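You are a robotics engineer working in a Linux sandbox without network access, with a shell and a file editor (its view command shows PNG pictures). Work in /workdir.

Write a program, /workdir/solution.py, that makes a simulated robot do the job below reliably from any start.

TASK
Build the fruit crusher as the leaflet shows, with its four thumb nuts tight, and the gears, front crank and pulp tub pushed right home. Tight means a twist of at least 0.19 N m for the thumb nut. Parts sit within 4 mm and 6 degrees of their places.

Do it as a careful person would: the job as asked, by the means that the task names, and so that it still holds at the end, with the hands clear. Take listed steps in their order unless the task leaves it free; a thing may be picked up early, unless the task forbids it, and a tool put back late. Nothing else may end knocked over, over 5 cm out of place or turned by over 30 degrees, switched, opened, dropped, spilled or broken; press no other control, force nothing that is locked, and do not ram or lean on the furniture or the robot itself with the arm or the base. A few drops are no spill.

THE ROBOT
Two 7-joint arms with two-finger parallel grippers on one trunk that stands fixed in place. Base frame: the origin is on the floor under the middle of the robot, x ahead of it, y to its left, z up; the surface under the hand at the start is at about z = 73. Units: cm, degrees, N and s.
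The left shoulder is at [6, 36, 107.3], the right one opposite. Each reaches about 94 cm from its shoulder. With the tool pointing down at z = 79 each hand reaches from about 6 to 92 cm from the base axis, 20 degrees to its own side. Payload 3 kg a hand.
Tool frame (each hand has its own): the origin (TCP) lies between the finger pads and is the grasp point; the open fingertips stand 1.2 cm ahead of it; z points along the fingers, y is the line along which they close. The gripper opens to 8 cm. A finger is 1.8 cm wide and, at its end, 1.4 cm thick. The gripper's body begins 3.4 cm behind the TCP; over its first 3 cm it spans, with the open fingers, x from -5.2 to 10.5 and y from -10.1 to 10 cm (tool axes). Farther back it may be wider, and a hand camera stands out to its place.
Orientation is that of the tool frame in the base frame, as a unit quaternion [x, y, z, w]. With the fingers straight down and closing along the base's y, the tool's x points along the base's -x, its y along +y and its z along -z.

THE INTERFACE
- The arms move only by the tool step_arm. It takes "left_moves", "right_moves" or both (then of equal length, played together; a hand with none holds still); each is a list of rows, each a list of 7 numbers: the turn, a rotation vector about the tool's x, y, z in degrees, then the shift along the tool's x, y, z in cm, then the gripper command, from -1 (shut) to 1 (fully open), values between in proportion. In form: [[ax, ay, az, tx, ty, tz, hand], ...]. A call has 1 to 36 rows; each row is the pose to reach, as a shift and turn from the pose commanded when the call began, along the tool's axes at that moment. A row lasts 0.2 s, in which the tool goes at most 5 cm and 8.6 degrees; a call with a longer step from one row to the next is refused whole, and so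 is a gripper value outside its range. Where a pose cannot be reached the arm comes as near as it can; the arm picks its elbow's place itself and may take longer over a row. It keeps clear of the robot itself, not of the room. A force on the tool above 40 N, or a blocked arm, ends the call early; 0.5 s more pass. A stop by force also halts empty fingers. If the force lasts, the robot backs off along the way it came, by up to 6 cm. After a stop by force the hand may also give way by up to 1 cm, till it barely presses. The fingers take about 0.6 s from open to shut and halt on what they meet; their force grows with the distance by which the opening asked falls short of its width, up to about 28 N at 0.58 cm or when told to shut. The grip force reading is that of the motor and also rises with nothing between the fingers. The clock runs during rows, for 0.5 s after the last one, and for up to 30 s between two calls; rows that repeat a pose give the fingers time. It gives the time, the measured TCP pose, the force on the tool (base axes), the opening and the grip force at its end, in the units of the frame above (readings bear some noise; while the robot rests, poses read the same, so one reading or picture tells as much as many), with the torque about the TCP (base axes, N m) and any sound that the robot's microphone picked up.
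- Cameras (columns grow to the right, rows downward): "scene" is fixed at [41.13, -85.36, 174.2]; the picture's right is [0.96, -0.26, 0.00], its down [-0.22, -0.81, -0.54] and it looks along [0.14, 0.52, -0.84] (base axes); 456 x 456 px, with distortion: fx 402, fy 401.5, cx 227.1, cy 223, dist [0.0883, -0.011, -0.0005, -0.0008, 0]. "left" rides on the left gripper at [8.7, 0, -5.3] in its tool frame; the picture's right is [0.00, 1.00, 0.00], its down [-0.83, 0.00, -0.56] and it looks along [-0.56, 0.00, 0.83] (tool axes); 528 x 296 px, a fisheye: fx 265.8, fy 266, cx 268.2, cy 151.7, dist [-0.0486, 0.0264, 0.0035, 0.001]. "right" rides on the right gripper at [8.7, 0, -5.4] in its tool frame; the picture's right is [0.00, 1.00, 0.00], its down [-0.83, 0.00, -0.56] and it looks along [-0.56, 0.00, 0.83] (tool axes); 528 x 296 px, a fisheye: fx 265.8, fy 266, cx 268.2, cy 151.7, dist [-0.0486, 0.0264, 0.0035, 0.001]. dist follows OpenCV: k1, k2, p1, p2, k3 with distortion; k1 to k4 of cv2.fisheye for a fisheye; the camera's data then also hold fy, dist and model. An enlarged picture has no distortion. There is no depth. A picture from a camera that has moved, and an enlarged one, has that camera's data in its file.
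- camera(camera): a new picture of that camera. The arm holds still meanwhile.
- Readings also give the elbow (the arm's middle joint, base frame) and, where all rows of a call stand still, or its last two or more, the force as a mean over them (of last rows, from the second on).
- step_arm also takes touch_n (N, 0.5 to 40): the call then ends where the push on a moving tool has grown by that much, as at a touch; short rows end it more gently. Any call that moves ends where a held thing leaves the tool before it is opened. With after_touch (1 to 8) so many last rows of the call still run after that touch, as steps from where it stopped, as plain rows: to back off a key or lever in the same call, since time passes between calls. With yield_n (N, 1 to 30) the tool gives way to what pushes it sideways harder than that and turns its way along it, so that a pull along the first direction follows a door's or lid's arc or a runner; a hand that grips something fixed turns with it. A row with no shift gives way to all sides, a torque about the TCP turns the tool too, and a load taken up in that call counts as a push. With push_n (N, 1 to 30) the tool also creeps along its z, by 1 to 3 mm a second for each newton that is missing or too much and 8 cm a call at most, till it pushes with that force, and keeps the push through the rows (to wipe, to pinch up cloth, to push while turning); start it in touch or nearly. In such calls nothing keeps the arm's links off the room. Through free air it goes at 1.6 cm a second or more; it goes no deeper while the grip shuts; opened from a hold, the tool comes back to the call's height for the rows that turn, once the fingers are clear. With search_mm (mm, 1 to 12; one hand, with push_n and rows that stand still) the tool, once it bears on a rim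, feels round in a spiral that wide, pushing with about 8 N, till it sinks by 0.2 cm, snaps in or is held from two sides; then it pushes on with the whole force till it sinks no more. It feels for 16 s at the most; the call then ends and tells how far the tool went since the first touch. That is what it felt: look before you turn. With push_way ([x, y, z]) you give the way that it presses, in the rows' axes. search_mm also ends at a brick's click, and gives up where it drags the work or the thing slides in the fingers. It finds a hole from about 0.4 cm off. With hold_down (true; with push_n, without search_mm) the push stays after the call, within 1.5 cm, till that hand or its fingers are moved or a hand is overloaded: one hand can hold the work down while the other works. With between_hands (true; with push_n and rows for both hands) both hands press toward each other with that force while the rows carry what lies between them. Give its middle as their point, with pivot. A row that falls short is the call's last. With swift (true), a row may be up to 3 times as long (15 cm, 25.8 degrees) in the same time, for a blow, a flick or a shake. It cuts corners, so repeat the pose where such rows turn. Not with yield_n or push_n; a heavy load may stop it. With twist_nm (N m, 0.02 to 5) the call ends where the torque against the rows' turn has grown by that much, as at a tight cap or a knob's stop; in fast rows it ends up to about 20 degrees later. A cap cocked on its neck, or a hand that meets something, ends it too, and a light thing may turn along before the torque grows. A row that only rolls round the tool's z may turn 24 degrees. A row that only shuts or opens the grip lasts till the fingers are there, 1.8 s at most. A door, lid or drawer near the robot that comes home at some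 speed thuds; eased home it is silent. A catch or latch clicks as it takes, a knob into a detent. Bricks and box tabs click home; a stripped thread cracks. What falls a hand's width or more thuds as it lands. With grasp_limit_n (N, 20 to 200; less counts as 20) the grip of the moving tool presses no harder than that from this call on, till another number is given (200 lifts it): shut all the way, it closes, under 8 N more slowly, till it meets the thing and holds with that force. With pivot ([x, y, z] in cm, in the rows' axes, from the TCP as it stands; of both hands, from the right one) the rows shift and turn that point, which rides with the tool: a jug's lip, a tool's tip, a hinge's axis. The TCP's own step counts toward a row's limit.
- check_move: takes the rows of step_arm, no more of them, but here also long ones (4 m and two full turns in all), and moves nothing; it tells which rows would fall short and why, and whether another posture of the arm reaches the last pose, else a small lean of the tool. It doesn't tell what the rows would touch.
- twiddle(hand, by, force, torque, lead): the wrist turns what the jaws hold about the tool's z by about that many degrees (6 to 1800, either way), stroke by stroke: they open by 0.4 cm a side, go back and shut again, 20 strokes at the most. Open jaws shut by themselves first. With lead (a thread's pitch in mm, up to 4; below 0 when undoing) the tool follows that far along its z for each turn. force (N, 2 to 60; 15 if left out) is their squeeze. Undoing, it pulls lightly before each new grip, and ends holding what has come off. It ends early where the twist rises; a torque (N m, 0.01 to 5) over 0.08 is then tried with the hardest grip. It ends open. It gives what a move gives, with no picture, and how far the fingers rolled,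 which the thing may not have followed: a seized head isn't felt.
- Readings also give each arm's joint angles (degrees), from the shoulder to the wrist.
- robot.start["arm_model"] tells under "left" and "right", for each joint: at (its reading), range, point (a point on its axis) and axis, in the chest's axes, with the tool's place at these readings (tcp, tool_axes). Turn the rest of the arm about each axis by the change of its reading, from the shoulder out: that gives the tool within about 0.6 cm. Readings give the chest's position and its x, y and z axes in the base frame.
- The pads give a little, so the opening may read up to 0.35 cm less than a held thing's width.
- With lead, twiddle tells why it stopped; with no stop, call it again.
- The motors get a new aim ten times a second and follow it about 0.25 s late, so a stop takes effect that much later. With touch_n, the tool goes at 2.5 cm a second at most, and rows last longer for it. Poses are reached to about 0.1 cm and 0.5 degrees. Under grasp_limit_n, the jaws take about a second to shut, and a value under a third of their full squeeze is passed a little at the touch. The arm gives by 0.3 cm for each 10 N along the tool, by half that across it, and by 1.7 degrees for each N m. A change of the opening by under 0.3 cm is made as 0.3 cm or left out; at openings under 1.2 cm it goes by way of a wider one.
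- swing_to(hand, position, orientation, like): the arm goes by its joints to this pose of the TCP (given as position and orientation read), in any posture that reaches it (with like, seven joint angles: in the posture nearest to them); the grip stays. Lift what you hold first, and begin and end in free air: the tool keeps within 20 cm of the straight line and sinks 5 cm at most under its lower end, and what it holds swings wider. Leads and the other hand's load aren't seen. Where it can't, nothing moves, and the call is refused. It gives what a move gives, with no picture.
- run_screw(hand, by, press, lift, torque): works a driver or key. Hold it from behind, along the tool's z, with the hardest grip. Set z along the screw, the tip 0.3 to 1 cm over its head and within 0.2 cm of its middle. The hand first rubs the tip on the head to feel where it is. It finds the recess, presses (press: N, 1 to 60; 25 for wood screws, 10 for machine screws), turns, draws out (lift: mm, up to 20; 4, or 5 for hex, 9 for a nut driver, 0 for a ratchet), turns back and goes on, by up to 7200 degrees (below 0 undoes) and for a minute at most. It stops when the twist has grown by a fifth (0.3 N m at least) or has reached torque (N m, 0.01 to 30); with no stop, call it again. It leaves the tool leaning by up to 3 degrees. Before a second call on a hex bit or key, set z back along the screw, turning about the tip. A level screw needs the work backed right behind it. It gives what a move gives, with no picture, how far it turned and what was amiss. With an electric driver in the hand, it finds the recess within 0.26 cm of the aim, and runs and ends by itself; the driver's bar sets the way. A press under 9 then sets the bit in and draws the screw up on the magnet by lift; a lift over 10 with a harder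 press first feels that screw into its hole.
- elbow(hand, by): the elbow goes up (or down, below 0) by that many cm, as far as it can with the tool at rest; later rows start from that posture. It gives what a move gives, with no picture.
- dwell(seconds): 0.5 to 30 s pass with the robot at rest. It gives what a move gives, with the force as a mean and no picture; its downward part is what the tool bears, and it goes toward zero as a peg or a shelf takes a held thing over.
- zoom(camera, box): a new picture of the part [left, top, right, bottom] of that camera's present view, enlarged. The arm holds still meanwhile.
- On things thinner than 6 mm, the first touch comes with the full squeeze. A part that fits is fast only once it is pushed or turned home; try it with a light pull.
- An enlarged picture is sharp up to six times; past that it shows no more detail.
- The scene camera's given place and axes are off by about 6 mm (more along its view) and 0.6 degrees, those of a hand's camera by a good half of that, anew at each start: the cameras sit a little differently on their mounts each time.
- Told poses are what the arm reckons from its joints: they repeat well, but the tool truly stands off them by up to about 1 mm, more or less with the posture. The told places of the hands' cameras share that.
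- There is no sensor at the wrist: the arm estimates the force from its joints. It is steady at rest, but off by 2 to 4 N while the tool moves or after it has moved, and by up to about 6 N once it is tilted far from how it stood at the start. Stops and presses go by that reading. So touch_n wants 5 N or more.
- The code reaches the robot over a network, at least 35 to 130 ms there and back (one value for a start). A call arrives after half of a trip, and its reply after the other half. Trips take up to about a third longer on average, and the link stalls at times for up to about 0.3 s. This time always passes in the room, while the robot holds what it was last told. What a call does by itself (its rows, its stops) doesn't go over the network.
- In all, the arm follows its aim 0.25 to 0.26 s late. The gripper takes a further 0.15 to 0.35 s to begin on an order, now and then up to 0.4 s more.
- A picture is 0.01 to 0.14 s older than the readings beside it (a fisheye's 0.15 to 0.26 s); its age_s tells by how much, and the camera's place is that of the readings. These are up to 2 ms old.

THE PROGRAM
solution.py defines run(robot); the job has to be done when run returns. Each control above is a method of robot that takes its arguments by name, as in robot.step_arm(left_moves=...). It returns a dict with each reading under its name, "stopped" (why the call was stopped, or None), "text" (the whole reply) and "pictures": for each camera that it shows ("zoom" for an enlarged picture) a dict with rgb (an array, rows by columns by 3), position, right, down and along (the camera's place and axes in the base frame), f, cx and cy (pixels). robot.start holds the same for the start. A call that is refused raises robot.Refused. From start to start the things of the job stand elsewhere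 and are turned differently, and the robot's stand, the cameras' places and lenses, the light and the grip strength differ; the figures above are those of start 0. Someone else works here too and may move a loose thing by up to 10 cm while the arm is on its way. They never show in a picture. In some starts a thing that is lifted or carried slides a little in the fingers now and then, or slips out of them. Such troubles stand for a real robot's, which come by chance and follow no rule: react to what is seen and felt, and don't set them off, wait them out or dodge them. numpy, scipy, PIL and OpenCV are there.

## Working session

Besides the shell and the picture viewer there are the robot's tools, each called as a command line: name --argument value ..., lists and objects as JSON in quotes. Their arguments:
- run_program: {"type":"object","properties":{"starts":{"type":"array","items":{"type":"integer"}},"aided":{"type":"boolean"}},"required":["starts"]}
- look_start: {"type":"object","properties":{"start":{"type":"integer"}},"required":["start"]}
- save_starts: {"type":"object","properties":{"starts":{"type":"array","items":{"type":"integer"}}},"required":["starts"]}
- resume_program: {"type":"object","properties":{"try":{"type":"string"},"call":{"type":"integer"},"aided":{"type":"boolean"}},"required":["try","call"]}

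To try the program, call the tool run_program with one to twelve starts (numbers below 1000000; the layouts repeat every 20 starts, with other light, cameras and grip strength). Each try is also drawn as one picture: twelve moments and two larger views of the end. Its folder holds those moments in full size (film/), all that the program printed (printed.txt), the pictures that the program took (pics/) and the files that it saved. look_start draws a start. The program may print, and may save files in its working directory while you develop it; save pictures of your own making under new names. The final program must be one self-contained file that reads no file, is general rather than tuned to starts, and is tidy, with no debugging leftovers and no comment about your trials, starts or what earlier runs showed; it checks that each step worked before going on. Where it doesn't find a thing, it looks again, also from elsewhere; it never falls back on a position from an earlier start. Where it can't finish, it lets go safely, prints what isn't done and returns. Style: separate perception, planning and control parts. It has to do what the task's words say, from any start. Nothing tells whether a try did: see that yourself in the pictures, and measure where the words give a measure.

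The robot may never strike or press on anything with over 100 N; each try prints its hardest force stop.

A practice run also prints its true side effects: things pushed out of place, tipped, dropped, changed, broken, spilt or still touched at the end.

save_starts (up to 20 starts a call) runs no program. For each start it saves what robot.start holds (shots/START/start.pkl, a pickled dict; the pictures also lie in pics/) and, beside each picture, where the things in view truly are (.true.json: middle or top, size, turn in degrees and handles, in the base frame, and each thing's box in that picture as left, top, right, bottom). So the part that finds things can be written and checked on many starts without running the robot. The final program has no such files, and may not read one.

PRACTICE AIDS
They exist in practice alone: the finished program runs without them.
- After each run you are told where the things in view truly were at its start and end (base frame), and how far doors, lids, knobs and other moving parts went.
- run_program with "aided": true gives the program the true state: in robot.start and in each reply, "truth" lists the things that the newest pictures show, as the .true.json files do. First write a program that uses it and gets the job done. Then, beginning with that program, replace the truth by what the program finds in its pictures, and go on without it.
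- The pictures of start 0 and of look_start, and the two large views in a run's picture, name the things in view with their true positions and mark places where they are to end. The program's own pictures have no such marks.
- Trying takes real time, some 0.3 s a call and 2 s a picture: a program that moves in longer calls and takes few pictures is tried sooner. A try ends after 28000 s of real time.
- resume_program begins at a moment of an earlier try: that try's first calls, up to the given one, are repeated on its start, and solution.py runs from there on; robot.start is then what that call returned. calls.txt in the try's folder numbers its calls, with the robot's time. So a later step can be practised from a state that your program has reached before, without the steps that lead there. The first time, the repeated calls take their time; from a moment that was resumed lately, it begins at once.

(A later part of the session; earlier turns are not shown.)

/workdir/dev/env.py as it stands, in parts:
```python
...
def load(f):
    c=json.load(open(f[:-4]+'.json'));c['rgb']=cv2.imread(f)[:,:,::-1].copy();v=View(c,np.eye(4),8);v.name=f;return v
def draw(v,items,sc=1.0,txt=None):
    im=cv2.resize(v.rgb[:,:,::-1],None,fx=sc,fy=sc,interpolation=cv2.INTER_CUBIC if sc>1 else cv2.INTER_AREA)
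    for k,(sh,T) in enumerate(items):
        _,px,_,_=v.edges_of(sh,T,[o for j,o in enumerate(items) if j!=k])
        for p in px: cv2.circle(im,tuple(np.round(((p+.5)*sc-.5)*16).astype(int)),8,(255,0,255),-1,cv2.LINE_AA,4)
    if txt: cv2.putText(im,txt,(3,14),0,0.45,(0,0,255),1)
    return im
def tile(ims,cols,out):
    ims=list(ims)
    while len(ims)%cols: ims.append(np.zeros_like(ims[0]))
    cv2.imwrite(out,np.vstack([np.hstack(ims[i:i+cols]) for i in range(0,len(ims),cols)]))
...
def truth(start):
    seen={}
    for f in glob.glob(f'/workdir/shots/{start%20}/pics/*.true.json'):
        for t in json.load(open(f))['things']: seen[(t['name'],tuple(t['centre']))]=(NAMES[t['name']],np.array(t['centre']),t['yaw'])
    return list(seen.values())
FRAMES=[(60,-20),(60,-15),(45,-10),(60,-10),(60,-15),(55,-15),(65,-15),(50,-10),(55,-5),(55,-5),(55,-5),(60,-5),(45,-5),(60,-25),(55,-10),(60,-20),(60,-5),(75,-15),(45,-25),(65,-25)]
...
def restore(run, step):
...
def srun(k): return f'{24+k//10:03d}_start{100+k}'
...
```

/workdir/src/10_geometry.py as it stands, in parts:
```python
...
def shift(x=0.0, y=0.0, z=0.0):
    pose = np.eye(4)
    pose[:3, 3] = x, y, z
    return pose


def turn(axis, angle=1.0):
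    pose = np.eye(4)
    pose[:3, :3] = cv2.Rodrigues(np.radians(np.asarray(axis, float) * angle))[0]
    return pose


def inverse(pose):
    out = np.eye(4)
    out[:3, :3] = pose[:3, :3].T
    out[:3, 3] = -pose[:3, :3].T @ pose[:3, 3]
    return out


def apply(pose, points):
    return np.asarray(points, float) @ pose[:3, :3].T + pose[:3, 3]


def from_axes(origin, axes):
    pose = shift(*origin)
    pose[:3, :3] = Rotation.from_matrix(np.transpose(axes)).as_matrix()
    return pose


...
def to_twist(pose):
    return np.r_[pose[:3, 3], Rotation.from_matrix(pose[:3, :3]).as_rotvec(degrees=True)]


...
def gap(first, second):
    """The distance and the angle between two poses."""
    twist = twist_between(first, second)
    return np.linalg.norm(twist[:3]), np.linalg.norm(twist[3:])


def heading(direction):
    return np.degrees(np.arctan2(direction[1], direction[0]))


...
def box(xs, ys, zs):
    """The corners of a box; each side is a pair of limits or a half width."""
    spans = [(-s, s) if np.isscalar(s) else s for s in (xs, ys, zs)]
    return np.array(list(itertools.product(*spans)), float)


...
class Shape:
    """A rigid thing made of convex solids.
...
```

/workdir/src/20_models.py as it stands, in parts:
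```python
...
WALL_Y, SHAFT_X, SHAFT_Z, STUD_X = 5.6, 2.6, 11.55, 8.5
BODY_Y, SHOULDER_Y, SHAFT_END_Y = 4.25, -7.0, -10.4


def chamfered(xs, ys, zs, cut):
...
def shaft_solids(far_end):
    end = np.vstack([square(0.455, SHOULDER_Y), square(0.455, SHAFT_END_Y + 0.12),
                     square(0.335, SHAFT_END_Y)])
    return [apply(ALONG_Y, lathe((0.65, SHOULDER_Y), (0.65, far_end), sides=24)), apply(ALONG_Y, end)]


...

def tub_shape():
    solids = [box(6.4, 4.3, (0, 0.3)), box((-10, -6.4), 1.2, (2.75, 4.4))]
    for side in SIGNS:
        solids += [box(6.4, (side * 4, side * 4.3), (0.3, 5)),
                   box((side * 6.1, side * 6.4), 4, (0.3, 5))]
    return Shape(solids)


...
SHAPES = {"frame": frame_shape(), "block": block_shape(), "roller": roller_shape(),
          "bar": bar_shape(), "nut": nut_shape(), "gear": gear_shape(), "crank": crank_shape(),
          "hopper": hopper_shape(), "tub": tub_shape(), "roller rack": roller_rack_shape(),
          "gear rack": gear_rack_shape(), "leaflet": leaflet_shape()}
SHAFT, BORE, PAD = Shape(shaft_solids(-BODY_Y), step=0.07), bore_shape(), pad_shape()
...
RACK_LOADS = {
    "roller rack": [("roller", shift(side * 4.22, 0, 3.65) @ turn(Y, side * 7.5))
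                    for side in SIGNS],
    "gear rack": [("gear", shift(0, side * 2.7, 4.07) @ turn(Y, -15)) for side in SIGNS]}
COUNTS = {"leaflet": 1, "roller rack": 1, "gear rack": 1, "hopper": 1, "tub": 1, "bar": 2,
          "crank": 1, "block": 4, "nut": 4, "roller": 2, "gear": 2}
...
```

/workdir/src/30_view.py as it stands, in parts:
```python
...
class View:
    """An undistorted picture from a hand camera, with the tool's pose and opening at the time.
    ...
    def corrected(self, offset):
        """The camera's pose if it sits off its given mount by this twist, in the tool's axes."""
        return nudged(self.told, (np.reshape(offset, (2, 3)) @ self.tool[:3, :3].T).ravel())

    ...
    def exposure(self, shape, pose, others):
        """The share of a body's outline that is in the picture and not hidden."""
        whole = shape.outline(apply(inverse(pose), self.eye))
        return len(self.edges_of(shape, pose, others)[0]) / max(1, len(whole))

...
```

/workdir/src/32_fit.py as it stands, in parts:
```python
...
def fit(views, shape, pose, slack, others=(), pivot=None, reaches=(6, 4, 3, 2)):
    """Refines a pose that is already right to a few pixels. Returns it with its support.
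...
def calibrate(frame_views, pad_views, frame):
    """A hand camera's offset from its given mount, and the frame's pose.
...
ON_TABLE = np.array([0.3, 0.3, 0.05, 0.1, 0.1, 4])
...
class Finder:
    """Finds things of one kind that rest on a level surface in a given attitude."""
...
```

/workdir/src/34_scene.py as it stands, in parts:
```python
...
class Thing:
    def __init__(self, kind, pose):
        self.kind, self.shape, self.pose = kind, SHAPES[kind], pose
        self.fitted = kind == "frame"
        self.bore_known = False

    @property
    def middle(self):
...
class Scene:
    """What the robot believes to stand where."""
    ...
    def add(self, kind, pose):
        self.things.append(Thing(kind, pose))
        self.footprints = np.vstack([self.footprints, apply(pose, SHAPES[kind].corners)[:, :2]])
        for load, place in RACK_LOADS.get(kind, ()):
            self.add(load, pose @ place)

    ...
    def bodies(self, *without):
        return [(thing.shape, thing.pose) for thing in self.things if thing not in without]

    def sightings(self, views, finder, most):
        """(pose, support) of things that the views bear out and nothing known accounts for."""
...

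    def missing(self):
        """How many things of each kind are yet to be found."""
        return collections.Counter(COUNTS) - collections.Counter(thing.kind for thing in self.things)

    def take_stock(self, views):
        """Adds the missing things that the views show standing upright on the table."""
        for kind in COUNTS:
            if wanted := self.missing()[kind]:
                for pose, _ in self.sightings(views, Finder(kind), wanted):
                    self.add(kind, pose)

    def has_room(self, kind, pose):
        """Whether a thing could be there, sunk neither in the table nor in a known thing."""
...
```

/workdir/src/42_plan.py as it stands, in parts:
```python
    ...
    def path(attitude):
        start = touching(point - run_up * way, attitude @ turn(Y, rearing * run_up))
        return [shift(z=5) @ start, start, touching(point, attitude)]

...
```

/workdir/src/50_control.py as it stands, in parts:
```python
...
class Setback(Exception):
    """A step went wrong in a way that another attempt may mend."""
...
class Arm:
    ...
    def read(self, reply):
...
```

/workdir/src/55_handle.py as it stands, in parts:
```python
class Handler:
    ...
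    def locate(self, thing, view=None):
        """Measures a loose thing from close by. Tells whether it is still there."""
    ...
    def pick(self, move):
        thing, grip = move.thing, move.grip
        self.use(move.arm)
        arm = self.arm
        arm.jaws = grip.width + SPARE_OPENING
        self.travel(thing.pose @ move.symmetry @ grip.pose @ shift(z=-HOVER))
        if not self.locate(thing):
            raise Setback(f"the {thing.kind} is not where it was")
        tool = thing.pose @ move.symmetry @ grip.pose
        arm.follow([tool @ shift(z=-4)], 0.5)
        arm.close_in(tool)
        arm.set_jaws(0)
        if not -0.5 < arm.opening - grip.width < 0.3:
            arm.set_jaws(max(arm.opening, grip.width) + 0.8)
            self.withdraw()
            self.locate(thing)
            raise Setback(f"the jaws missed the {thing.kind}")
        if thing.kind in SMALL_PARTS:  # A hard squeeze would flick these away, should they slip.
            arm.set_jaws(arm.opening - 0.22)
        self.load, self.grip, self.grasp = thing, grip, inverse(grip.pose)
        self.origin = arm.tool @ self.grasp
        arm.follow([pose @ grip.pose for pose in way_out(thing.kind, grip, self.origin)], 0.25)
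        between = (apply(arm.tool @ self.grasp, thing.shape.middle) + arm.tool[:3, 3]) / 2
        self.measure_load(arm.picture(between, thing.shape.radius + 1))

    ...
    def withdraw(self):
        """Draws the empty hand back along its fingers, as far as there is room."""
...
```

```bash
cd /workdir; cat > dev/t_final_survey.py <<'E'
"""Replays the survey of a tidy-build run offline from its pictures."""
import sys; sys.path.insert(0,'/workdir/dev')
import env
from env import *
def finalviews(run):
    run=glob.glob(f'/workdir/runs/{run}*')[0]
    files=sorted(glob.glob(run+'/pics/*_zoom.png'),key=lambda f:int(f.split('/')[-1].split('_')[0]))
    return files
MOUNT=from_axes([8.7,0,-5.35],[[0,1,0],[-0.829,0,-0.559],[-0.559,0,0.829]])
def lv(f,opening=8):
    c=json.load(open(f[:-4]+'.json'));c['rgb']=cv2.imread(f)[:,:,::-1].copy()
    return c
if __name__=='__main__':
    for f in finalviews(sys.argv[1])[:26]:
        c=lv(f); print(f.split('/')[-1],c['position'],c['along'],c['f'])
E
python3 dev/t_final_survey.py 061_start303; cat dev/mk.sh; cat dev/build.sh; cat dev/t_stock.py; ls dev; python3 - <<'E'
import json
for k in (3,8):
    import glob
    seen={}
    for f in glob.glob(f'/workdir/shots/{k}/pics/*.true.json'):
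        for t in json.load(open(f))['things']: seen[(t['name'],tuple(t['centre']))]=t['yaw']
    print(k,seen)
E
```

```text
006_zoom.png [45.82, -15.06, 121.6] [0.2415, 0.0021, -0.9704] 263.5
009_zoom.png [59.34, -9.08, 120.93] [0.0761, -0.0014, -0.9971] 496.3
013_zoom.png [50.43, -0.78, 112.48] [0.2974, -0.2859, -0.9109] 558.6
017_zoom.png [54.65, -21.93, 112.4] [0.1669, 0.3765, -0.9113] 556.8
021_zoom.png [73.25, -10.78, 112.47] [-0.4106, 0.026, -0.9115] 557.5
024_zoom.png [73.25, -10.78, 112.47] [-0.4106, 0.026, -0.9114] 435.7
028_zoom.png [73.25, -10.78, 112.47] [-0.4106, 0.026, -0.9114] 734.1
033_zoom.png [44.95, -15.67, 119.88] [0.069, 0.0322, -0.9971] 470.0
036_zoom.png [42.67, -32.3, 120.03] [0.0696, 0.0037, -0.9976] 471.2
040_zoom.png [48.79, -47.26, 119.99] [0.0723, -0.0095, -0.9973] 470.6
043_zoom.png [62.73, -45.93, 118.68] [0.2415, -0.052, -0.969] 470.4
047_zoom.png [64.84, -34.49, 116.05] [0.4067, 0.0174, -0.9135] 471.7
050_zoom.png [57.67, -19.8, 115.86] [0.3927, 0.1206, -0.9117] 470.2
058_zoom.png [48.58, -16.44, 112.35] [0.3571, 0.201, -0.9122] 559.2
063_zoom.png [57.74, 2.94, 112.27] [0.0668, -0.4055, -0.9116] 558.6
068_zoom.png [72.79, -12.25, 112.26] [-0.4045, 0.0731, -0.9117] 557.8
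071_zoom.png [72.79, -12.25, 112.26] [-0.4045, 0.0731, -0.9117] 441.7
075_zoom.png [72.79, -12.25, 112.26] [-0.4045, 0.0731, -0.9117] 743.8
081_zoom.png [57.79, 16.59, 115.94] [0.3843, -0.1463, -0.9115] 471.5
085_zoom.png [62.25, 35.93, 118.58] [0.2434, 0.001, -0.9699] 471.2
088_zoom.png [48.42, 35.87, 119.94] [0.073, -0.002, -0.9973] 471.9
092_zoom.png [46.74, 17.3, 119.85] [0.0622, -0.0321, -0.9976] 470.9
095_zoom.png [43.32, 0.19, 119.78] [0.0568, -0.0464, -0.9973] 469.4
099_zoom.png [51.08, 26.05, 88.11] [0.5151, -0.2159, -0.8295] 1085.3
107_zoom.png [51.16, 26.27, 85.5] [0.5132, -0.2269, -0.8278] 740.7
112_zoom.png [53.84, -4.26, 95.4] [0.5605, -0.0096, -0.828] 651.0
#!/bin/bash
# mk.sh LAST [run step]  -> dev build, optionally resuming at a step of a run
cd /workdir
if [ -n "$2" ]; then f=$(ls runs/$2*/state_$(printf %02d $3)_*.pkl | tail -1); echo "RESUME='$(base64 -w0 $f)'" > /tmp/cfg.py; echo $f; else echo "RESUME=None" > /tmp/cfg.py; fi
echo "LAST=$1" >> /tmp/cfg.py
dev/build.sh /tmp/cfg.py dev/x_run.py $EXTRA
#!/bin/bash
# build.sh final            -> tidy solution.py
# build.sh [extra files]    -> dev build with hooks
cd /workdir
if [ "$1" = final ]; then cat src/*.py | grep -v '#D$' > solution.py
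else cat src/*.py dev/hooks.py "$@" > solution.py; fi
python3 -m py_compile solution.py && wc -l solution.py
exec(open('/workdir/dev/env.py').read())
for a in sys.argv[1:]:
    run=srun(int(a)) if a.isdigit() else a; k=int(run.split('start')[1])%20
    log=[]
    def note(*a): log.append(a[1][:3]+':'+','.join(f'{r:.2f}'[1:] for p,r in a[2] if r>.3))
    b=restore(run,1); V=[v for v in loadrun(run) if 460<v.focal<485 and v.opening>7 and v.call<90]
    sc=Scene(); sc.level=b.scene.level; sc.things.append(Thing('frame',b.scene.frame)); t0=time.time(); m=sc.take_stock(V)
    miss=[(kind,c.tolist()) for kind,c,yaw in truth(k) if min([np.linalg.norm((t.middle-c)[:2]) for t in sc.things if t.kind==kind]+[99])>1]
    print(k,len(V),round(time.time()-t0),m,miss,' '.join(log),flush=True)
    if not miss and not m and a.isdigit():
        f=glob.glob(f'/workdir/runs/{run}/state_01_*')[0]; d=pickle.load(open(f,'rb'))
        d['things']=[{x:v for x,v in t.__dict__.items() if x!='shape'} for t in sc.things]; pickle.dump(d,open(f,'wb'))
build.sh
cL.npy
cR.npy
dry.sh
env.py
fake.py
final_2.py
final_3.py
final_4.py
hooks.py
lg.sh
m_frame.py
m_leaf.py
m_parts.py
m_roller.py
meas.py
mk.sh
mont.py
slips.py
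sub.py
t_cal.py
t_cases.py
t_edge.py
t_fallen.py
t_fallen2.py
t_fallen3.py
t_final_survey.py
t_fr.py
t_mem.py
t_mix.py
t_pads.py
t_stock.py
t_vessel.py
tile.py
tr.py
x_along.py
x_cal.py
x_flip.py
x_rol.py
x_run.py
x_stress.py
x_survey.py
xlib.py
3 {('bearing block', (59.2, 22.9, 74.3)): 67.0, ('bearing block', (36.6, 13.3, 74.3)): -50.0, ('bearing block', (77.5, 17.6, 74.3)): 11.0, ('bearing block', (59.5, 2.5, 74.3)): -143.0, ('fluted roller', (56.1, -39.7, 76.6)): 1.0, ('gear', (42.6, -43.2, 77.1)): -15.0, ('keeper bar', (39.9, -4.4, 73.5)): -17.0, ('fluted roller', (64.5, -39.6, 76.6)): -179.0, ('gear', (41.2, -48.4, 77.1)): -15.0, ('keeper bar', (44.1, -24.0, 73.5)): -108.0, ('crank', (42.5, -33.9, 74.1)): 8.0, ('hopper', (75.2, 34.6, 76.9)): 13.0, ('pulp tub', (64.4, 10.9, 75.5)): -87.0, ('thumb nut', (52.2, 29.4, 74.6)): 1.0, ('thumb nut', (43.4, 26.7, 74.6)): -14.0, ('thumb nut', (48.2, 17.7, 74.6)): -114.0}
8 {('bearing block', (49.1, 37.2, 74.3)): 121.0, ('bearing block', (45.7, 22.5, 74.3)): -132.0, ('bearing block', (30.6, 1.1, 74.3)): -174.0, ('bearing block', (42.4, 11.4, 74.3)): 41.0, ('fluted roller', (52.5, -40.0, 76.6)): -9.0, ('gear', (39.6, -43.6, 77.1)): -1.0, ('keeper bar', (35.2, -2.8, 73.5)): -5.0, ('fluted roller', (60.8, -41.4, 76.6)): 171.0, ('gear', (39.5, -49.0, 77.1)): -1.0, ('keeper bar', (39.5, -5.0, 73.5)): 0.0, ('crank', (50.3, -23.2, 74.1)): 20.0, ('hopper', (72.9, 34.3, 76.9)): -160.0, ('pulp tub', (58.8, 14.7, 75.5)): 108.0, ('thumb nut', (34.1, 34.0, 74.6)): -86.0, ('thumb nut', (32.4, 28.1, 74.6)): -77.0, ('thumb nut', (43.9, 29.4, 74.6)): -90.0}
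```

```bash
cd /workdir; cat > dev/t_final_survey.py <<'E'
"""Replays the survey of a tidy-build run offline from its pictures."""
exec(open('/workdir/dev/env.py').read())
def finalviews(run):
    run=glob.glob(f'/workdir/runs/{run}*')[0]
    return sorted(glob.glob(run+'/pics/*_zoom.png'),key=lambda f:int(f.split('/')[-1].split('_')[0]))
MOUNT=from_axes([8.7,0,-5.35],[[0,1,0],[-0.829,0,-0.559],[-0.559,0,0.829]])
def cam(f):
    c=json.load(open(f[:-4]+'.json'));c['rgb']=cv2.imread(f)[:,:,::-1].copy();return c
def lv(f,opening=8,like=None,corr=None):
    c=cam(f); t=cam(like) if like else c
    told=from_axes(t['position'],[t[k] for k in ('right','down','along')])
    v=View(c,told@inverse(MOUNT),opening); v.name=f
    if corr is not None: v.pose=v.corrected(corr)
    return v
def survey(run):
    F=finalviews(run); k=int(F[0].split('start')[1].split('/')[0])%20
    fs=[json.load(open(f[:-4]+'.json'))['f'] for f in F[:40]]
    pads=[i for i in range(len(fs)-1) if 425<fs[i]<452 and 715<fs[i+1]<765][:2]
    views=[];frames=[];corrs=[]
    for i,n in zip(pads,(6,5)):
        fv=[lv(f) for f,x in zip(F[i-3:i],fs[i-3:i]) if x>540]
        c,fr=calibrate(fv,[lv(F[i],6.5),lv(F[i+1],2.0)],shift(*FRAMES[k],73))
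        frames.append(fr);corrs.append(c)
        views+=[lv(f,corr=c) for f,x in zip(F[i+2:i+2+n],fs[i+2:i+2+n]) if 460<x<485]
    sc=Scene(); sc.add('frame',frames[1]); sc.level=np.mean([f[2,3] for f in frames])
    return sc,views,corrs,k
if __name__=='__main__':
    def note(*a):
        if a[1]=='tub': print(*a)
    sc,views,corrs,k=survey(sys.argv[1]); print(corrs,to_twist(sc.frame))
    sc.take_stock(views)
    t=[t for t in sc.things if t.kind=='tub'][0]; print(to_twist(t.pose),heading(t.pose[:3,0]),[x for x in truth(k) if x[0]=='tub'])
    ims=[]
    for v in views:
        if v.exposure(t.shape,t.pose,sc.bodies(t))>.3:
            print(v.name,[round(fit([v],t.shape,t.pose@turn(Z,y),ON_TABLE/2,sc.bodies(t),reaches=(4,2))[1],2) for y in (0,180)])
            ims.append(draw(v,[(t.shape,t.pose)]))
    tile(ims[:4],2,'/workdir/view/a.png')
E
time python3 dev/t_final_survey.py 061_start303
```

```text
[array([-0.40771921,  0.02753141,  0.36869401, -0.00368556, -0.20210874,  0.33001125]), array([ 0.142203  , -0.03655475, -0.14552875, -0.13719101,  0.31707537, -0.10908189])] [ 59.84085305 -10.08676022  72.96653832   0.01158319   0.00918359   0.11617149]
sightings tub [([66.0, 10.8], 0.76), ([66.0, 10.8], 0.74)]
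[66.04176792 10.821181   72.93417316  0.00724064 -0.07706793  2.73934513] 2.7393419141599527 [('tub', array([64.4, 10.9, 75.5]), -87.0)]
/workdir/runs/061_start303/pics/033_zoom.png [np.float64(0.49), np.float64(0.64)]
/workdir/runs/061_start303/pics/081_zoom.png [np.float64(0.69), np.float64(0.64)]
/workdir/runs/061_start303/pics/085_zoom.png [np.float64(0.93), np.float64(0.82)]
/workdir/runs/061_start303/pics/092_zoom.png [np.float64(0.81), np.float64(0.81)]
/workdir/runs/061_start303/pics/095_zoom.png [np.float64(0.85), np.float64(0.88)]
real	0m31.562s
user	0m31.365s
sys	0m0.200s
```

View /workdir/view/a.png

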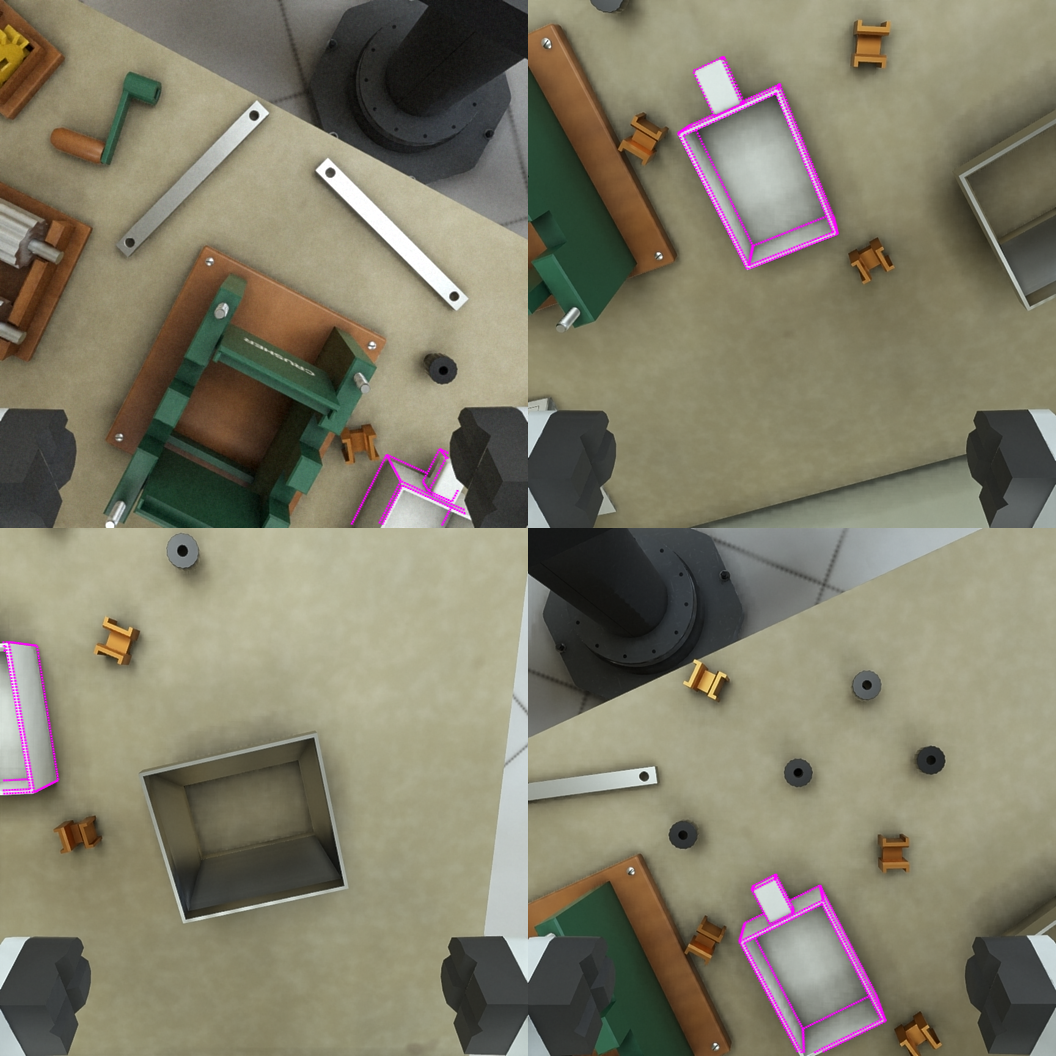

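```bash
cd /workdir
grep -l "jaws missed" runs/*/printed.txt | while read f; do echo $f $(grep -c "jaws missed" $f); done | tr '\n' ' '; echo; ls -d runs/0{47,48,49,50,51,52,53,54,58,61}_* | tr '\n' ' '; sed -n 60,192p src/10_geometry.py
```

```text
runs/016_start28/printed.txt 2 runs/017_start28/printed.txt 2 runs/027_start132/printed.txt 1 runs/033_start164/printed.txt 1 runs/033_start177/printed.txt 1 runs/036_start179/printed.txt 1 runs/036_start180/printed.txt 1 runs/037_start195/printed.txt 1 runs/041_start239/printed.txt 1 runs/046_start241/printed.txt 1 runs/046_start246/printed.txt 1 runs/047_start251/printed.txt 1 runs/047_start254/printed.txt 1 runs/047_start255/printed.txt 1 runs/048_start256/printed.txt 1 runs/048_start257/printed.txt 1 runs/048_start258/printed.txt 1 runs/049_start261/printed.txt 1 runs/049_start263/printed.txt 1 runs/050_start274/printed.txt 1 runs/050_start275/printed.txt 1 runs/053_start282/printed.txt 1 runs/058_start296/printed.txt 1 runs/058_start298/printed.txt 1 runs/061_start303/printed.txt 6 runs/061_start304/printed.txt 1 
runs/047_start248 runs/047_start249 runs/047_start250 runs/047_start251 runs/047_start252 runs/047_start253 runs/047_start254 runs/047_start255 runs/048_start250 runs/048_start251 runs/048_start252 runs/048_start256 runs/048_start257 runs/048_start258 runs/048_start259 runs/048_start260 runs/049_start261 runs/049_start262 runs/049_start263 runs/049_start264 runs/049_start265 runs/049_start266 runs/049_start267 runs/049_start278 runs/050_start268 runs/050_start269 runs/050_start270 runs/050_start271 runs/050_start272 runs/050_start273 runs/050_start274 runs/050_start275 runs/051_start276 runs/051_start277 runs/051_start279 runs/051_start280 runs/051_start281 runs/051_start282 runs/051_start283 runs/051_start284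 runs/052_start270 runs/052_start275 runs/053_start270 runs/053_start276 runs/053_start279 runs/053_start282 runs/054_start285 runs/054_start286 runs/054_start287 runs/054_start288 runs/054_start289 runs/054_start290 runs/054_start291 runs/054_start292 runs/058_start293 runs/058_start294 runs/058_start295 runs/058_start296 runs/058_start297 runs/058_start298 runs/058_start299 runs/058_start300 runs/061_start301 runs/061_start302 runs/061_start303 runs/061_start304 runs/061_start308 runs/061_start309 runs/061_start311 runs/061_start312 

def to_twist(pose):
    return np.r_[pose[:3, 3], Rotation.from_matrix(pose[:3, :3]).as_rotvec(degrees=True)]


def twist_between(start, goal):
    spin = Rotation.from_matrix(goal[:3, :3] @ start[:3, :3].T)
    return np.r_[goal[:3, 3] - start[:3, 3], spin.as_rotvec(degrees=True)]


def blend(start, goal, fraction):
    return nudged(start, fraction * twist_between(start, goal))


def gap(first, second):
    """The distance and the angle between two poses."""
    twist = twist_between(first, second)
    return np.linalg.norm(twist[:3]), np.linalg.norm(twist[3:])


def heading(direction):
    return np.degrees(np.arctan2(direction[1], direction[0]))


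def wrap(angle, period=360.0):
    return (angle + period / 2) % period - period / 2


def unit(vectors):
    return vectors / np.maximum(np.linalg.norm(vectors, axis=-1, keepdims=True), 1e-9)


def box(xs, ys, zs):
    """The corners of a box; each side is a pair of limits or a half width."""
    spans = [(-s, s) if np.isscalar(s) else s for s in (xs, ys, zs)]
    return np.array(list(itertools.product(*spans)), float)


def ring(radius, z, sides=32, phase=0.0):
    angles = np.radians(phase) + np.arange(sides) * 2 * np.pi / sides
    return np.c_[radius * np.cos(angles), radius * np.sin(angles), np.full(sides, float(z))]


def lathe(*profile, sides=32):
    """The corners of a convex body of revolution about z, from (radius, z) pairs."""
    return np.vstack([ring(radius, z, sides) for radius, z in profile])


def square(half, z):
    return ring(half * np.sqrt(2), z, 4, 45)


def outside_by(hull, points):
    """How far each point lies outside a flat convex hull, negative inside."""
    return (points[..., :2] @ hull.equations[:, :2].T + hull.equations[:, 2]).max(axis=-1)


class Shape:
    """A rigid thing made of convex solids.

    `marks` are closed loops on its faces, such as the rims of holes, each with its face's normal.
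    """

    def __init__(self, solids, marks=(), step=0.25):
        self.solids = [np.asarray(solid, float) for solid in solids]
        self.corners = np.vstack(self.solids)
        self.middle = (self.corners.min(axis=0) + self.corners.max(axis=0)) / 2
        self.radius = np.linalg.norm(self.corners - self.middle, axis=1).max()
        hulls = [ConvexHull(solid) for solid in self.solids]
        faces = [np.unique(hull.equations.round(6) + 0.0, axis=0) for hull in hulls]
        self.planes = np.vstack(faces)
        self.first_plane = np.cumsum([0] + [len(f) for f in faces[:-1]])
        edges = [edge for hull in hulls for edge in self._hull_edges(hull)]
        self.lines = np.array([edge[:2] for edge in edges])
        samples = self._sample(edges, step)
        samples = samples[self._on_crease(samples)]
        loops = [(a, b, normal, normal) for loop, normal in marks
                 for a, b in zip(loop, np.roll(loop, -1, axis=0))]
        sharp = np.einsum("ij,ij->i", samples[:, 2], samples[:, 3]) < 0.92
        if loops:
            samples = np.vstack([samples, self._sample(loops, step)])
        self.sharp = np.r_[sharp, np.ones(len(samples) - len(sharp), bool)]
        self.points, self.tangents = samples[:, 0], samples[:, 1]
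        self.normals = samples[:, 2:]

    @staticmethod
    def _hull_edges(hull):
        for face, neighbours in enumerate(hull.neighbors):
            for corner, other in enumerate(neighbours):
                normals = hull.equations[[face, other], :3]
                if other > face and normals[0] @ normals[1] < 0.9999:
                    yield (*hull.points[np.delete(hull.simplices[face], corner)], *normals)

    @staticmethod
    def _sample(edges, step):
        """Rows of (point, tangent as long as the piece of edge it stands for, two normals)."""
        rows = []
        for start, end, first, second in edges:
            count = max(1, int(round(np.linalg.norm(end - start) / step)))
            piece = (end - start) / count
            rows += [(start + piece * (k + 0.5), piece, first, second) for k in range(count)]
        return np.array(rows)

    def _on_crease(self, samples):
        """False for edges that lie buried, or flush with a neighbouring solid."""
        points, first, second = samples[:, 0], samples[:, 2], samples[:, 3]
        across, out = unit(first - second) * 0.02, unit(first + second) * 0.02
        filled = sum((self.distance(points + d) < 0).astype(int) for d in (across, -across, out))
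        return filled % 2 == 0

    def distance(self, points):
        """A lower bound of each point's distance from the shape, negative inside."""
        heights = points @ self.planes[:, :3].T + self.planes[:, 3]
        return np.maximum.reduceat(heights, self.first_plane, axis=1).min(axis=1)

    def hides(self, eye, points, swell=-0.01):
        """Whether the shape, grown by `swell`, stands between the eye and each point."""
        if not len(points):
            return np.zeros(0, bool)
        heights = points @ self.planes[:, :3].T + self.planes[:, 3] - swell
        rates = (eye - points) @ self.planes[:, :3].T
        rates[np.abs(rates) < 1e-9] = 1e-9
        crossing = -heights / rates
        enter = np.maximum.reduceat(np.where(rates < 0, crossing, 0), self.first_plane, axis=1)
        leave = np.minimum.reduceat(np.where(rates > 0, crossing, 1), self.first_plane, axis=1)
        return (np.maximum(enter, 0) < np.minimum(leave, 1)).any(axis=1)

    def outline(self, eye):
        """The indices of the edge samples that show from the eye."""
        facing = np.einsum("ijk,ik->ij", self.normals, eye - self.points) > 0
        shown = np.flatnonzero((self.sharp & facing.any(axis=1)) | (facing[:, 0] != facing[:, 1]))
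        return shown[~self.hides(eye, self.points[shown])]
```

```bash
cd /workdir; cat > dev/t_tell.py <<'E'
__name__='x'; exec(open('/workdir/dev/t_final_survey.py').read())
TELL={'tub':Shape([box((-10,-6.4),1.2,(2.75,4.4))]),
      'roller rack':Shape([apply(p,shaft_solids(7)[1]) for _,p in RACK_LOADS['roller rack']],step=.15)}
for run in sys.argv[1:]:
    log={}
    def note(*a): log[a[1]]=a[2]
    try: sc,views,corrs,k=survey(run)
    except Exception as e: print(run,'skip',repr(e)[:40]); continue
    out=[run]
    for kind in ('roller rack','tub'):
        f=Finder(kind); s=sc.sightings(views,f,1)
        if not s: out.append('none'); continue
        pose=s[0][0]; near=[r for p,r in log[kind] if np.hypot(*(np.array(p)-pose[:2,3]))<1]
        def tell(p):
            hid=sc.bodies()+[(SHAPES[kind] if kind!='tub' else Shape(SHAPES['tub'].solids[:1]+SHAPES['tub'].solids[2:]),p)]
            return [fit([v],TELL[kind],p,ON_TABLE/2,hid,reaches=(4,2))[1] for v in views]
        a,b=tell(pose),tell(pose@turn(Z,180))
        out.append(f'{kind[:3]} {sorted(near)[::-1][:2]} sum {sum(a):.2f}/{sum(b):.2f} max {max(a):.2f}/{max(b):.2f}')
        sc.add(kind,pose)
    print(*out,flush=True)
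E
ls runs | grep -E '^0(54|58|61)_' > /tmp/rl; (head -12 /tmp/rl | xargs python3 dev/t_tell.py > /tmp/o1) & (tail -12 /tmp/rl | xargs python3 dev/t_tell.py > /tmp/o2); wait; cat /tmp/o1 /tmp/o2
```

```text
054_start285 rol [0.64, 0.59] sum 2.00/0.65 max 0.64/0.16 tub [0.78, 0.75] sum 2.76/0.04 max 0.78/0.02
054_start286 rol [0.68, 0.61] sum 2.40/0.68 max 0.67/0.13 tub [0.83, 0.75] sum 3.17/0.18 max 0.83/0.08
054_start287 rol [0.69, 0.62] sum 2.23/0.60 max 0.70/0.14 tub [0.84, 0.78] sum 3.18/0.23 max 0.75/0.15
054_start288 rol [0.66, 0.59] sum 2.46/0.39 max 0.69/0.11 tub [0.85, 0.74] sum 2.36/0.20 max 0.90/0.07
054_start289 rol [0.62, 0.57] sum 2.45/0.83 max 0.69/0.21 tub [0.84, 0.77] sum 3.28/0.04 max 0.82/0.04
054_start290 rol [0.53, 0.48] sum 2.26/0.54 max 0.62/0.14 tub [0.86, 0.81] sum 2.40/0.14 max 0.87/0.10
054_start291 rol [0.63, 0.56] sum 2.65/0.66 max 0.73/0.17 tub [0.79, 0.72] sum 2.41/0.05 max 0.72/0.03
054_start292 rol [0.6, 0.54] sum 2.32/0.48 max 0.66/0.17 tub [0.81, 0.76] sum 2.83/0.16 max 0.79/0.08
058_start293 rol [0.65, 0.58] sum 2.28/0.42 max 0.65/0.09 tub [0.74, 0.66] sum 2.40/0.21 max 0.84/0.07
058_start294 rol [0.68, 0.6] sum 2.39/0.57 max 0.71/0.16 tub [0.85, 0.75] sum 3.17/0.31 max 0.86/0.11
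058_start295 rol [0.63, 0.55] sum 2.31/0.38 max 0.67/0.08 tub [0.74, 0.68] sum 3.21/0.21 max 0.78/0.13
058_start296 rol [0.63, 0.57] sum 2.46/0.57 max 0.69/0.13 tub [0.81, 0.76] sum 3.80/0.12 max 0.92/0.07
058_start297 rol [0.69, 0.61] sum 2.15/0.55 max 0.65/0.10 tub [0.83, 0.77] sum 2.22/0.08 max 0.88/0.04
058_start298 rol [0.66, 0.59] sum 2.77/0.72 max 0.75/0.20 tub [0.8, 0.74] sum 2.18/0.13 max 0.83/0.11
058_start299 rol [0.58, 0.53] sum 1.49/0.49 max 0.53/0.11 tub [0.8, 0.78] sum 2.48/0.25 max 0.79/0.17
058_start300 rol [0.68, 0.6] sum 2.19/0.61 max 0.59/0.13 tub [0.79, 0.73] sum 2.27/0.14 max 0.70/0.10
061_start301 rol [0.66, 0.58] sum 2.46/0.41 max 0.76/0.12 tub [0.77, 0.72] sum 2.99/-0.00 max 0.83/0.00
061_start302 rol [0.59, 0.51] sum 2.81/0.51 max 0.74/0.13 tub [0.76, 0.7] sum 3.20/0.10 max 0.87/0.04
061_start303 rol [0.61, 0.55] sum 2.41/0.58 max 0.63/0.12 tub [0.76, 0.74] sum 2.98/0.07 max 0.78/0.06
061_start304 rol [0.62, 0.58] sum 2.07/0.42 max 0.56/0.12 tub [0.84, 0.81] sum 2.99/0.16 max 0.88/0.14
061_start308 rol [0.66, 0.6] sum 1.90/0.55 max 0.54/0.12 tub [0.83, 0.7] sum 2.36/0.18 max 0.89/0.07
061_start309 rol [0.56, 0.51] sum 2.39/0.42 max 0.65/0.10 tub [0.88, 0.77] sum 3.11/0.03 max 0.84/0.02
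061_start311 rol [0.62, 0.56] sum 2.48/0.62 max 0.71/0.15 tub [0.8, 0.73] sum 2.97/0.05 max 0.76/0.02
061_start312 rol [0.64, 0.59] sum 2.70/0.74 max 0.78/0.20 tub [0.76, 0.74] sum 2.48/0.15 max 0.70/0.08
```

```bash
cd /workdir; python3 - <<'E'
import sys; sys.path.insert(0,'dev'); from sub import *
sub('''def tub_shape():
    solids = [box(6.4, 4.3, (0, 0.3)), box((-10, -6.4), 1.2, (2.75, 4.4))]
''','''def tub_shape():
    solids = [TUB_HANDLE, box(6.4, 4.3, (0, 0.3))]
''')
sub('''BODY_Y, SHOULDER_Y, SHAFT_END_Y = 4.25, -7.0, -10.4
''','''BODY_Y, SHOULDER_Y, SHAFT_END_Y = 4.25, -7.0, -10.4
TUB_HANDLE = box((-10, -6.4), 1.2, (2.75, 4.4))
''')
sub('''COUNTS = {"leaflet": 1,''','''# For things that look much the same after a half-turn, the parts that tell their ends apart.
TELLTALES = {"tub": Shape([TUB_HANDLE]),
             "roller rack": Shape([apply(place, SHAFT.solids[1])
                                   for _, place in RACK_LOADS["roller rack"]], step=0.15)}
COUNTS = {"leaflet": 1,''')
sub('''    def missing(self):''','''    def right_way_round(self, views, kind, pose):
        """A pose or its half-turn, whichever has the telltale part where the views show it."""
        def evidence(turned):
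            return sum(fit([view], TELLTALES[kind], turned, ON_TABLE / 2, self.bodies(),
                           reaches=(4, 2))[1] for view in views)

        return max(pose, pose @ turn(Z, 180), key=evidence) if kind in TELLTALES else pose

    def missing(self):''')
sub('''                for pose, _ in self.sightings(views, Finder(kind), wanted):
                    self.add(kind, pose)
''','''                for pose, _ in self.sightings(views, Finder(kind), wanted):
                    self.add(kind, self.right_way_round(views, kind, pose))
''')
sub('''                self.add(kind, pose)
                return
''','''                self.add(kind, self.right_way_round(views, kind, pose))
                return
''')
sub('''        self.bore_known = False

''','''        self.bore_known = self.missed_before = False

''')
sub('''            self.withdraw()
            self.locate(thing)
            raise Setback(f"the jaws missed the {thing.kind}")
''','''            self.withdraw()
            (self.lose if thing.missed_before else self.locate)(thing)
            thing.missed_before = True
            raise Setback(f"the jaws missed the {thing.kind}")
''')
E
cat > dev/t_tell2.py <<'E'
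__name__='x'; exec(open('/workdir/dev/t_final_survey.py').read())
for run in sys.argv[1:]:
    try: sc,views,corrs,k=survey(run)
    except Exception as e: print(run,'skip',repr(e)[:40]); continue
    out=[run]
    for kind in ('roller rack','tub'):
        s=sc.sightings(views,Finder(kind),1)
        if not s: out.append('none'); continue
        pose=s[0][0]
        ev=[sum(fit([v],TELLTALES[kind],p,ON_TABLE/2,sc.bodies(),reaches=(4,2))[1] for v in views) for p in (pose,pose@turn(Z,180))]
        got=sc.right_way_round(views,kind,pose@turn(Z,180))
        out.append(f'{kind[:3]} {ev[0]:.2f}/{ev[1]:.2f} {gap(got,pose)[1]:.0f}')
        sc.add(kind,pose)
    print(*out,end=' | ',flush=True)
E
(head -12 /tmp/rl | xargs python3 dev/t_tell2.py > /tmp/o1) & (tail -12 /tmp/rl | xargs python3 dev/t_tell2.py > /tmp/o2); wait; cat /tmp/o1 /tmp/o2; echo; cat dev/slips.py; grep -n "def route" -A48 src/40_kin.py
```

```text
054_start285 rol 2.00/0.65 0 tub 2.38/0.28 0 | 054_start286 rol 2.40/0.68 0 tub 3.17/0.46 0 | 054_start287 rol 2.23/0.60 0 tub 3.15/0.62 0 | 054_start288 rol 2.46/0.39 0 tub 2.22/0.29 0 | 054_start289 rol 2.45/0.83 0 tub 2.98/0.32 0 | 054_start290 rol 2.26/0.54 0 tub 2.63/0.39 0 | 054_start291 rol 2.65/0.66 0 tub 2.25/0.15 0 | 054_start292 rol 2.32/0.48 0 tub 2.76/0.50 0 | 058_start293 rol 2.28/0.42 0 tub 2.43/0.51 0 | 058_start294 rol 2.39/0.57 0 tub 2.85/0.41 0 | 058_start295 rol 2.31/0.38 0 tub 3.01/0.54 0 | 058_start296 rol 2.46/0.57 0 tub 4.34/0.36 0 | 058_start297 rol 2.15/0.55 0 tub 2.47/0.35 0 | 058_start298 rol 2.77/0.72 0 tub 1.69/0.31 0 | 058_start299 rol 1.49/0.49 0 tub 2.53/0.29 0 | 058_start300 rol 2.19/0.61 0 tub 2.32/0.42 0 | 061_start301 rol 2.46/0.41 0 tub 2.77/0.16 0 | 061_start302 rol 2.81/0.51 0 tub 3.31/0.32 0 | 061_start303 rol 2.41/0.58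 0 tub 2.87/0.27 0 | 061_start304 rol 2.07/0.42 0 tub 2.72/0.27 0 | 061_start308 rol 1.90/0.55 0 tub 2.16/0.26 0 | 061_start309 rol 2.39/0.42 0 tub 2.86/0.24 0 | 061_start311 rol 2.48/0.62 0 tub 2.40/0.21 0 | 061_start312 rol 2.70/0.74 0 tub 2.33/0.40 0 | 
import re,glob,sys,numpy as np
for f in sorted(sum((glob.glob(f'/workdir/runs/{p}*/log.txt') for p in sys.argv[1:]),[])):
    L=open(f).read().split('\n'); prev=None
    for i,l in enumerate(L):
        m=re.search(r'step_arm [lr] (\d+) .* p \[([^]]*)\].* w ([\d.]+) g ([\d.]+)',l)
        if not m: continue
        p=np.array(m[2].split(),float)
        if 'left the tool' in l:
            row=re.search(r'in row (\d+)',l)[1]; kind=next(x for x in L[i:] if 'SETBACK' in x).split(' the part')[0].split()[-1]
            found=None
            for x in L[i:]:
                q=re.search(r'make out \w+ \[\(\[([^]]*)\], \[([^]]*)\], ([\d.]+)',x)
                if q and float(q[3])>0.5: found=np.array(q[1].split(','),float),q[2],q[3]; break
            print(f.split('/')[3][9:],kind,f'row {row}/{m[1]} g{g} h{p[2]-74.5:.0f} moved{np.linalg.norm((p-prev)[:2]):.0f}', found and f'from stop {np.linalg.norm((found[0]-p)[:2]):.1f} from start {np.linalg.norm((found[0]-prev)[:2]):.1f} up [{found[1]}] {found[2]}')
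        prev,g=p,m[4]
186:def route(arm, goal, movers, obstacles, low):
187-    """Poses that lead to a goal, with a detour where the arm would graze the other one."""
188-    def room(poses):
189-        return kinematics.shoulder_room(kinematics.solve(poses)[0])
190-
191-    kinematics, ends = arm.kinematics, [arm.tool, goal]
192-    direct = crossing(kinematics, arm.joints, *ends, movers, obstacles, low) + [goal]
193-    least = min(0, *room(ends) - 0.3)
194-    if room(direct).min() > least:
195-        return direct
196-    for ahead, aside in ((5, 0), (0, 7), (7, 7), (12, 0), (0, 15), (12, 15)):
197-        away = shift(ahead, aside * np.sign(kinematics.shoulder[1]))
198-        stops = [away @ end for end, space in zip(ends, room(ends)) if space < 20] + [goal]
199-        joints, spare = kinematics.solve(stops)
200-        path = []
201-        for posture, start, end in zip([arm.joints, *joints], [arm.tool, *stops], stops):
202-            margin = np.clip(max(gap(start, end)) / 12, 0.6, 2.5)
203-            path += crossing(kinematics, posture, start, end, movers, obstacles, low, margin)
204-        if spare.min() > 0 and room(path).min() > least:
205-            note('detour', ahead, aside)  #D
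206-            return path + [goal]
207-    note('detour', 'none', room(direct).min())  #D
208-    return direct
```

```bash
cd /workdir; python3 - <<'E'
exec(open('/workdir/dev/env.py').read())
for k in range(20):
    b=restore(srun(k),1); inv=inverse(b.scene.frame)
    print(k,[(t.kind,round(apply(inv,t.middle)[0]+25.5,1)) for t in b.scene.things if t.kind in ('block','nut','gear','crank') and apply(inv,t.middle)[0]+25.5<7])
E
python3 dev/slips.py 04 05 2>/dev/null | cut -c1-130 | head -50; sed -n 130,185p src/40_kin.py
```

```text
0 [('nut', np.float64(5.9)), ('nut', np.float64(6.1))]
1 [('block', np.float64(5.6))]
2 [('nut', np.float64(6.7)), ('nut', np.float64(5.7))]
3 [('gear', np.float64(6.7)), ('block', np.float64(2.3))]
4 [('block', np.float64(2.9)), ('nut', np.float64(5.5))]
5 []
6 [('nut', np.float64(2.9))]
7 [('nut', np.float64(6.8))]
8 [('block', np.float64(1.3)), ('nut', np.float64(4.6)), ('nut', np.float64(2.9)), ('nut', np.float64(3.6))]
9 [('gear', np.float64(6.6)), ('block', np.float64(3.2)), ('block', np.float64(4.6)), ('nut', np.float64(4.0))]
10 [('nut', np.float64(3.2))]
11 [('nut', np.float64(4.3)), ('nut', np.float64(5.2)), ('nut', np.float64(4.7))]
12 []
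13 [('block', np.float64(1.8)), ('nut', np.float64(5.2)), ('nut', np.float64(6.8))]
14 [('nut', np.float64(6.1))]
15 [('block', np.float64(5.5)), ('nut', np.float64(5.1))]
16 [('nut', np.float64(3.1)), ('nut', np.float64(5.0))]
17 [('nut', np.float64(5.5))]
18 [('gear', np.float64(6.3)), ('gear', np.float64(6.4)), ('block', np.float64(3.8)), ('nut', np.float64(6.2))]
19 [('gear', np.float64(6.9)), ('crank', np.float64(6.9))]
220 nut row 8/13 g33.9 h22 moved3 from stop 10.6 from start 13.2 up [-0.07, 0.96, 0.28] 0.9
227 block row 6/7 g24.0 h5 moved0 from stop 0.8 from start 0.8 up [-0.0, -0.0, 1.0] 0.85
227 block row 20/20 g23.5 h18 moved35 from stop 22.6 from start 38.2 up [-1.0, -0.0, -0.0] 0.81
231 block row 9/14 g26.2 h11 moved15 from stop 4.8 from start 19.0 up [0.0, 1.0, -0.01] 0.77
231 block row 5/17 g26.9 h11 moved2 from stop 51.3 from start 52.1 up [-0.13, -0.16, 0.98] 0.56
                to_shape = shape.distance(apply(inverse(pose), balls[near]))
                least[near] = np.minimum(least[near], np.maximum(to_shape, to_bounds[near]))
        return least.reshape(len(forearms), -1).min(axis=1) - FOREARM_RADIUS

    def clearance(self, movers, enough=3.0, table=True):
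        """The least distance of the moving bodies from the obstacles, up to `enough`."""
        least = enough
        for shape, pose in movers:
            low, high = bounds(shape, pose)
            if table:
                least = min(least, low[2] - self.level)
            own = apply(pose, shape.points)
            for other, place, other_low, other_high, points in self.bodies:
                margin = max(least, 0)
                start = np.maximum(low, other_low) - margin
                end = np.minimum(high, other_high) + margin
                if (start > end).any():
                    continue
                for solid, at, probes in ((other, place, own), (shape, pose, points)):
                    probes = probes[((probes > start) & (probes < end)).all(axis=1)]
                    if len(probes):
                        least = min(least, solid.distance(apply(inverse(at), probes)).min())
        return least


def crossing(kinematics, joints, start, goal, movers, obstacles, low, margin=2.5):
    """Poses that lead up and, as the joints go, across to a goal, no higher than obstacles demand.

    `movers` gives the hand's bodies, with its load, at a tool pose.
    A `low` crossing rises only shortly before it has to and, if it is short, goes straight.
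    """
    final = kinematics.solve([goal])[0][0]
    count = 2 + int(max(gap(start, goal)[0] / 2.5, np.abs(final - joints)[3:].max() / 10))
    swing = kinematics.forward(np.linspace(joints, final, count))[0]
    first, last = twist_between(swing[0], start), twist_between(swing[-1], goal)
    across = np.array(list(map(nudged, swing, np.linspace(first, last, count))))
    straight = across.copy()
    straight[:, :3, 3] = np.linspace(start[:3, 3], goal[:3, 3], count)
    if low:
        to_go = np.linalg.norm((straight - goal)[:, :2, 3], axis=1)
        straight[:, 2, 3] = np.minimum(straight[:, 2, 3], np.maximum(start[2, 3], goal[2, 3] - to_go))
    across[:, 2, 3] = straight[:, 2, 3]
    if low and gap(start, goal)[0] < 20 and kinematics.solve(straight)[1].min() > 2:
        across = straight

    def raised(pose, height):
        return shift(z=max(0, height - pose[2, 3])) @ pose

    heights, height = [], min(start[2, 3], goal[2, 3])
    for pose in across:
        while obstacles.clearance(movers(raised(pose, height)), margin) < margin:
            height = max(height, pose[2, 3]) + 1
        heights.append(height)
    return list(map(raised, across, heights[2:] * low + [height] * count))
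```

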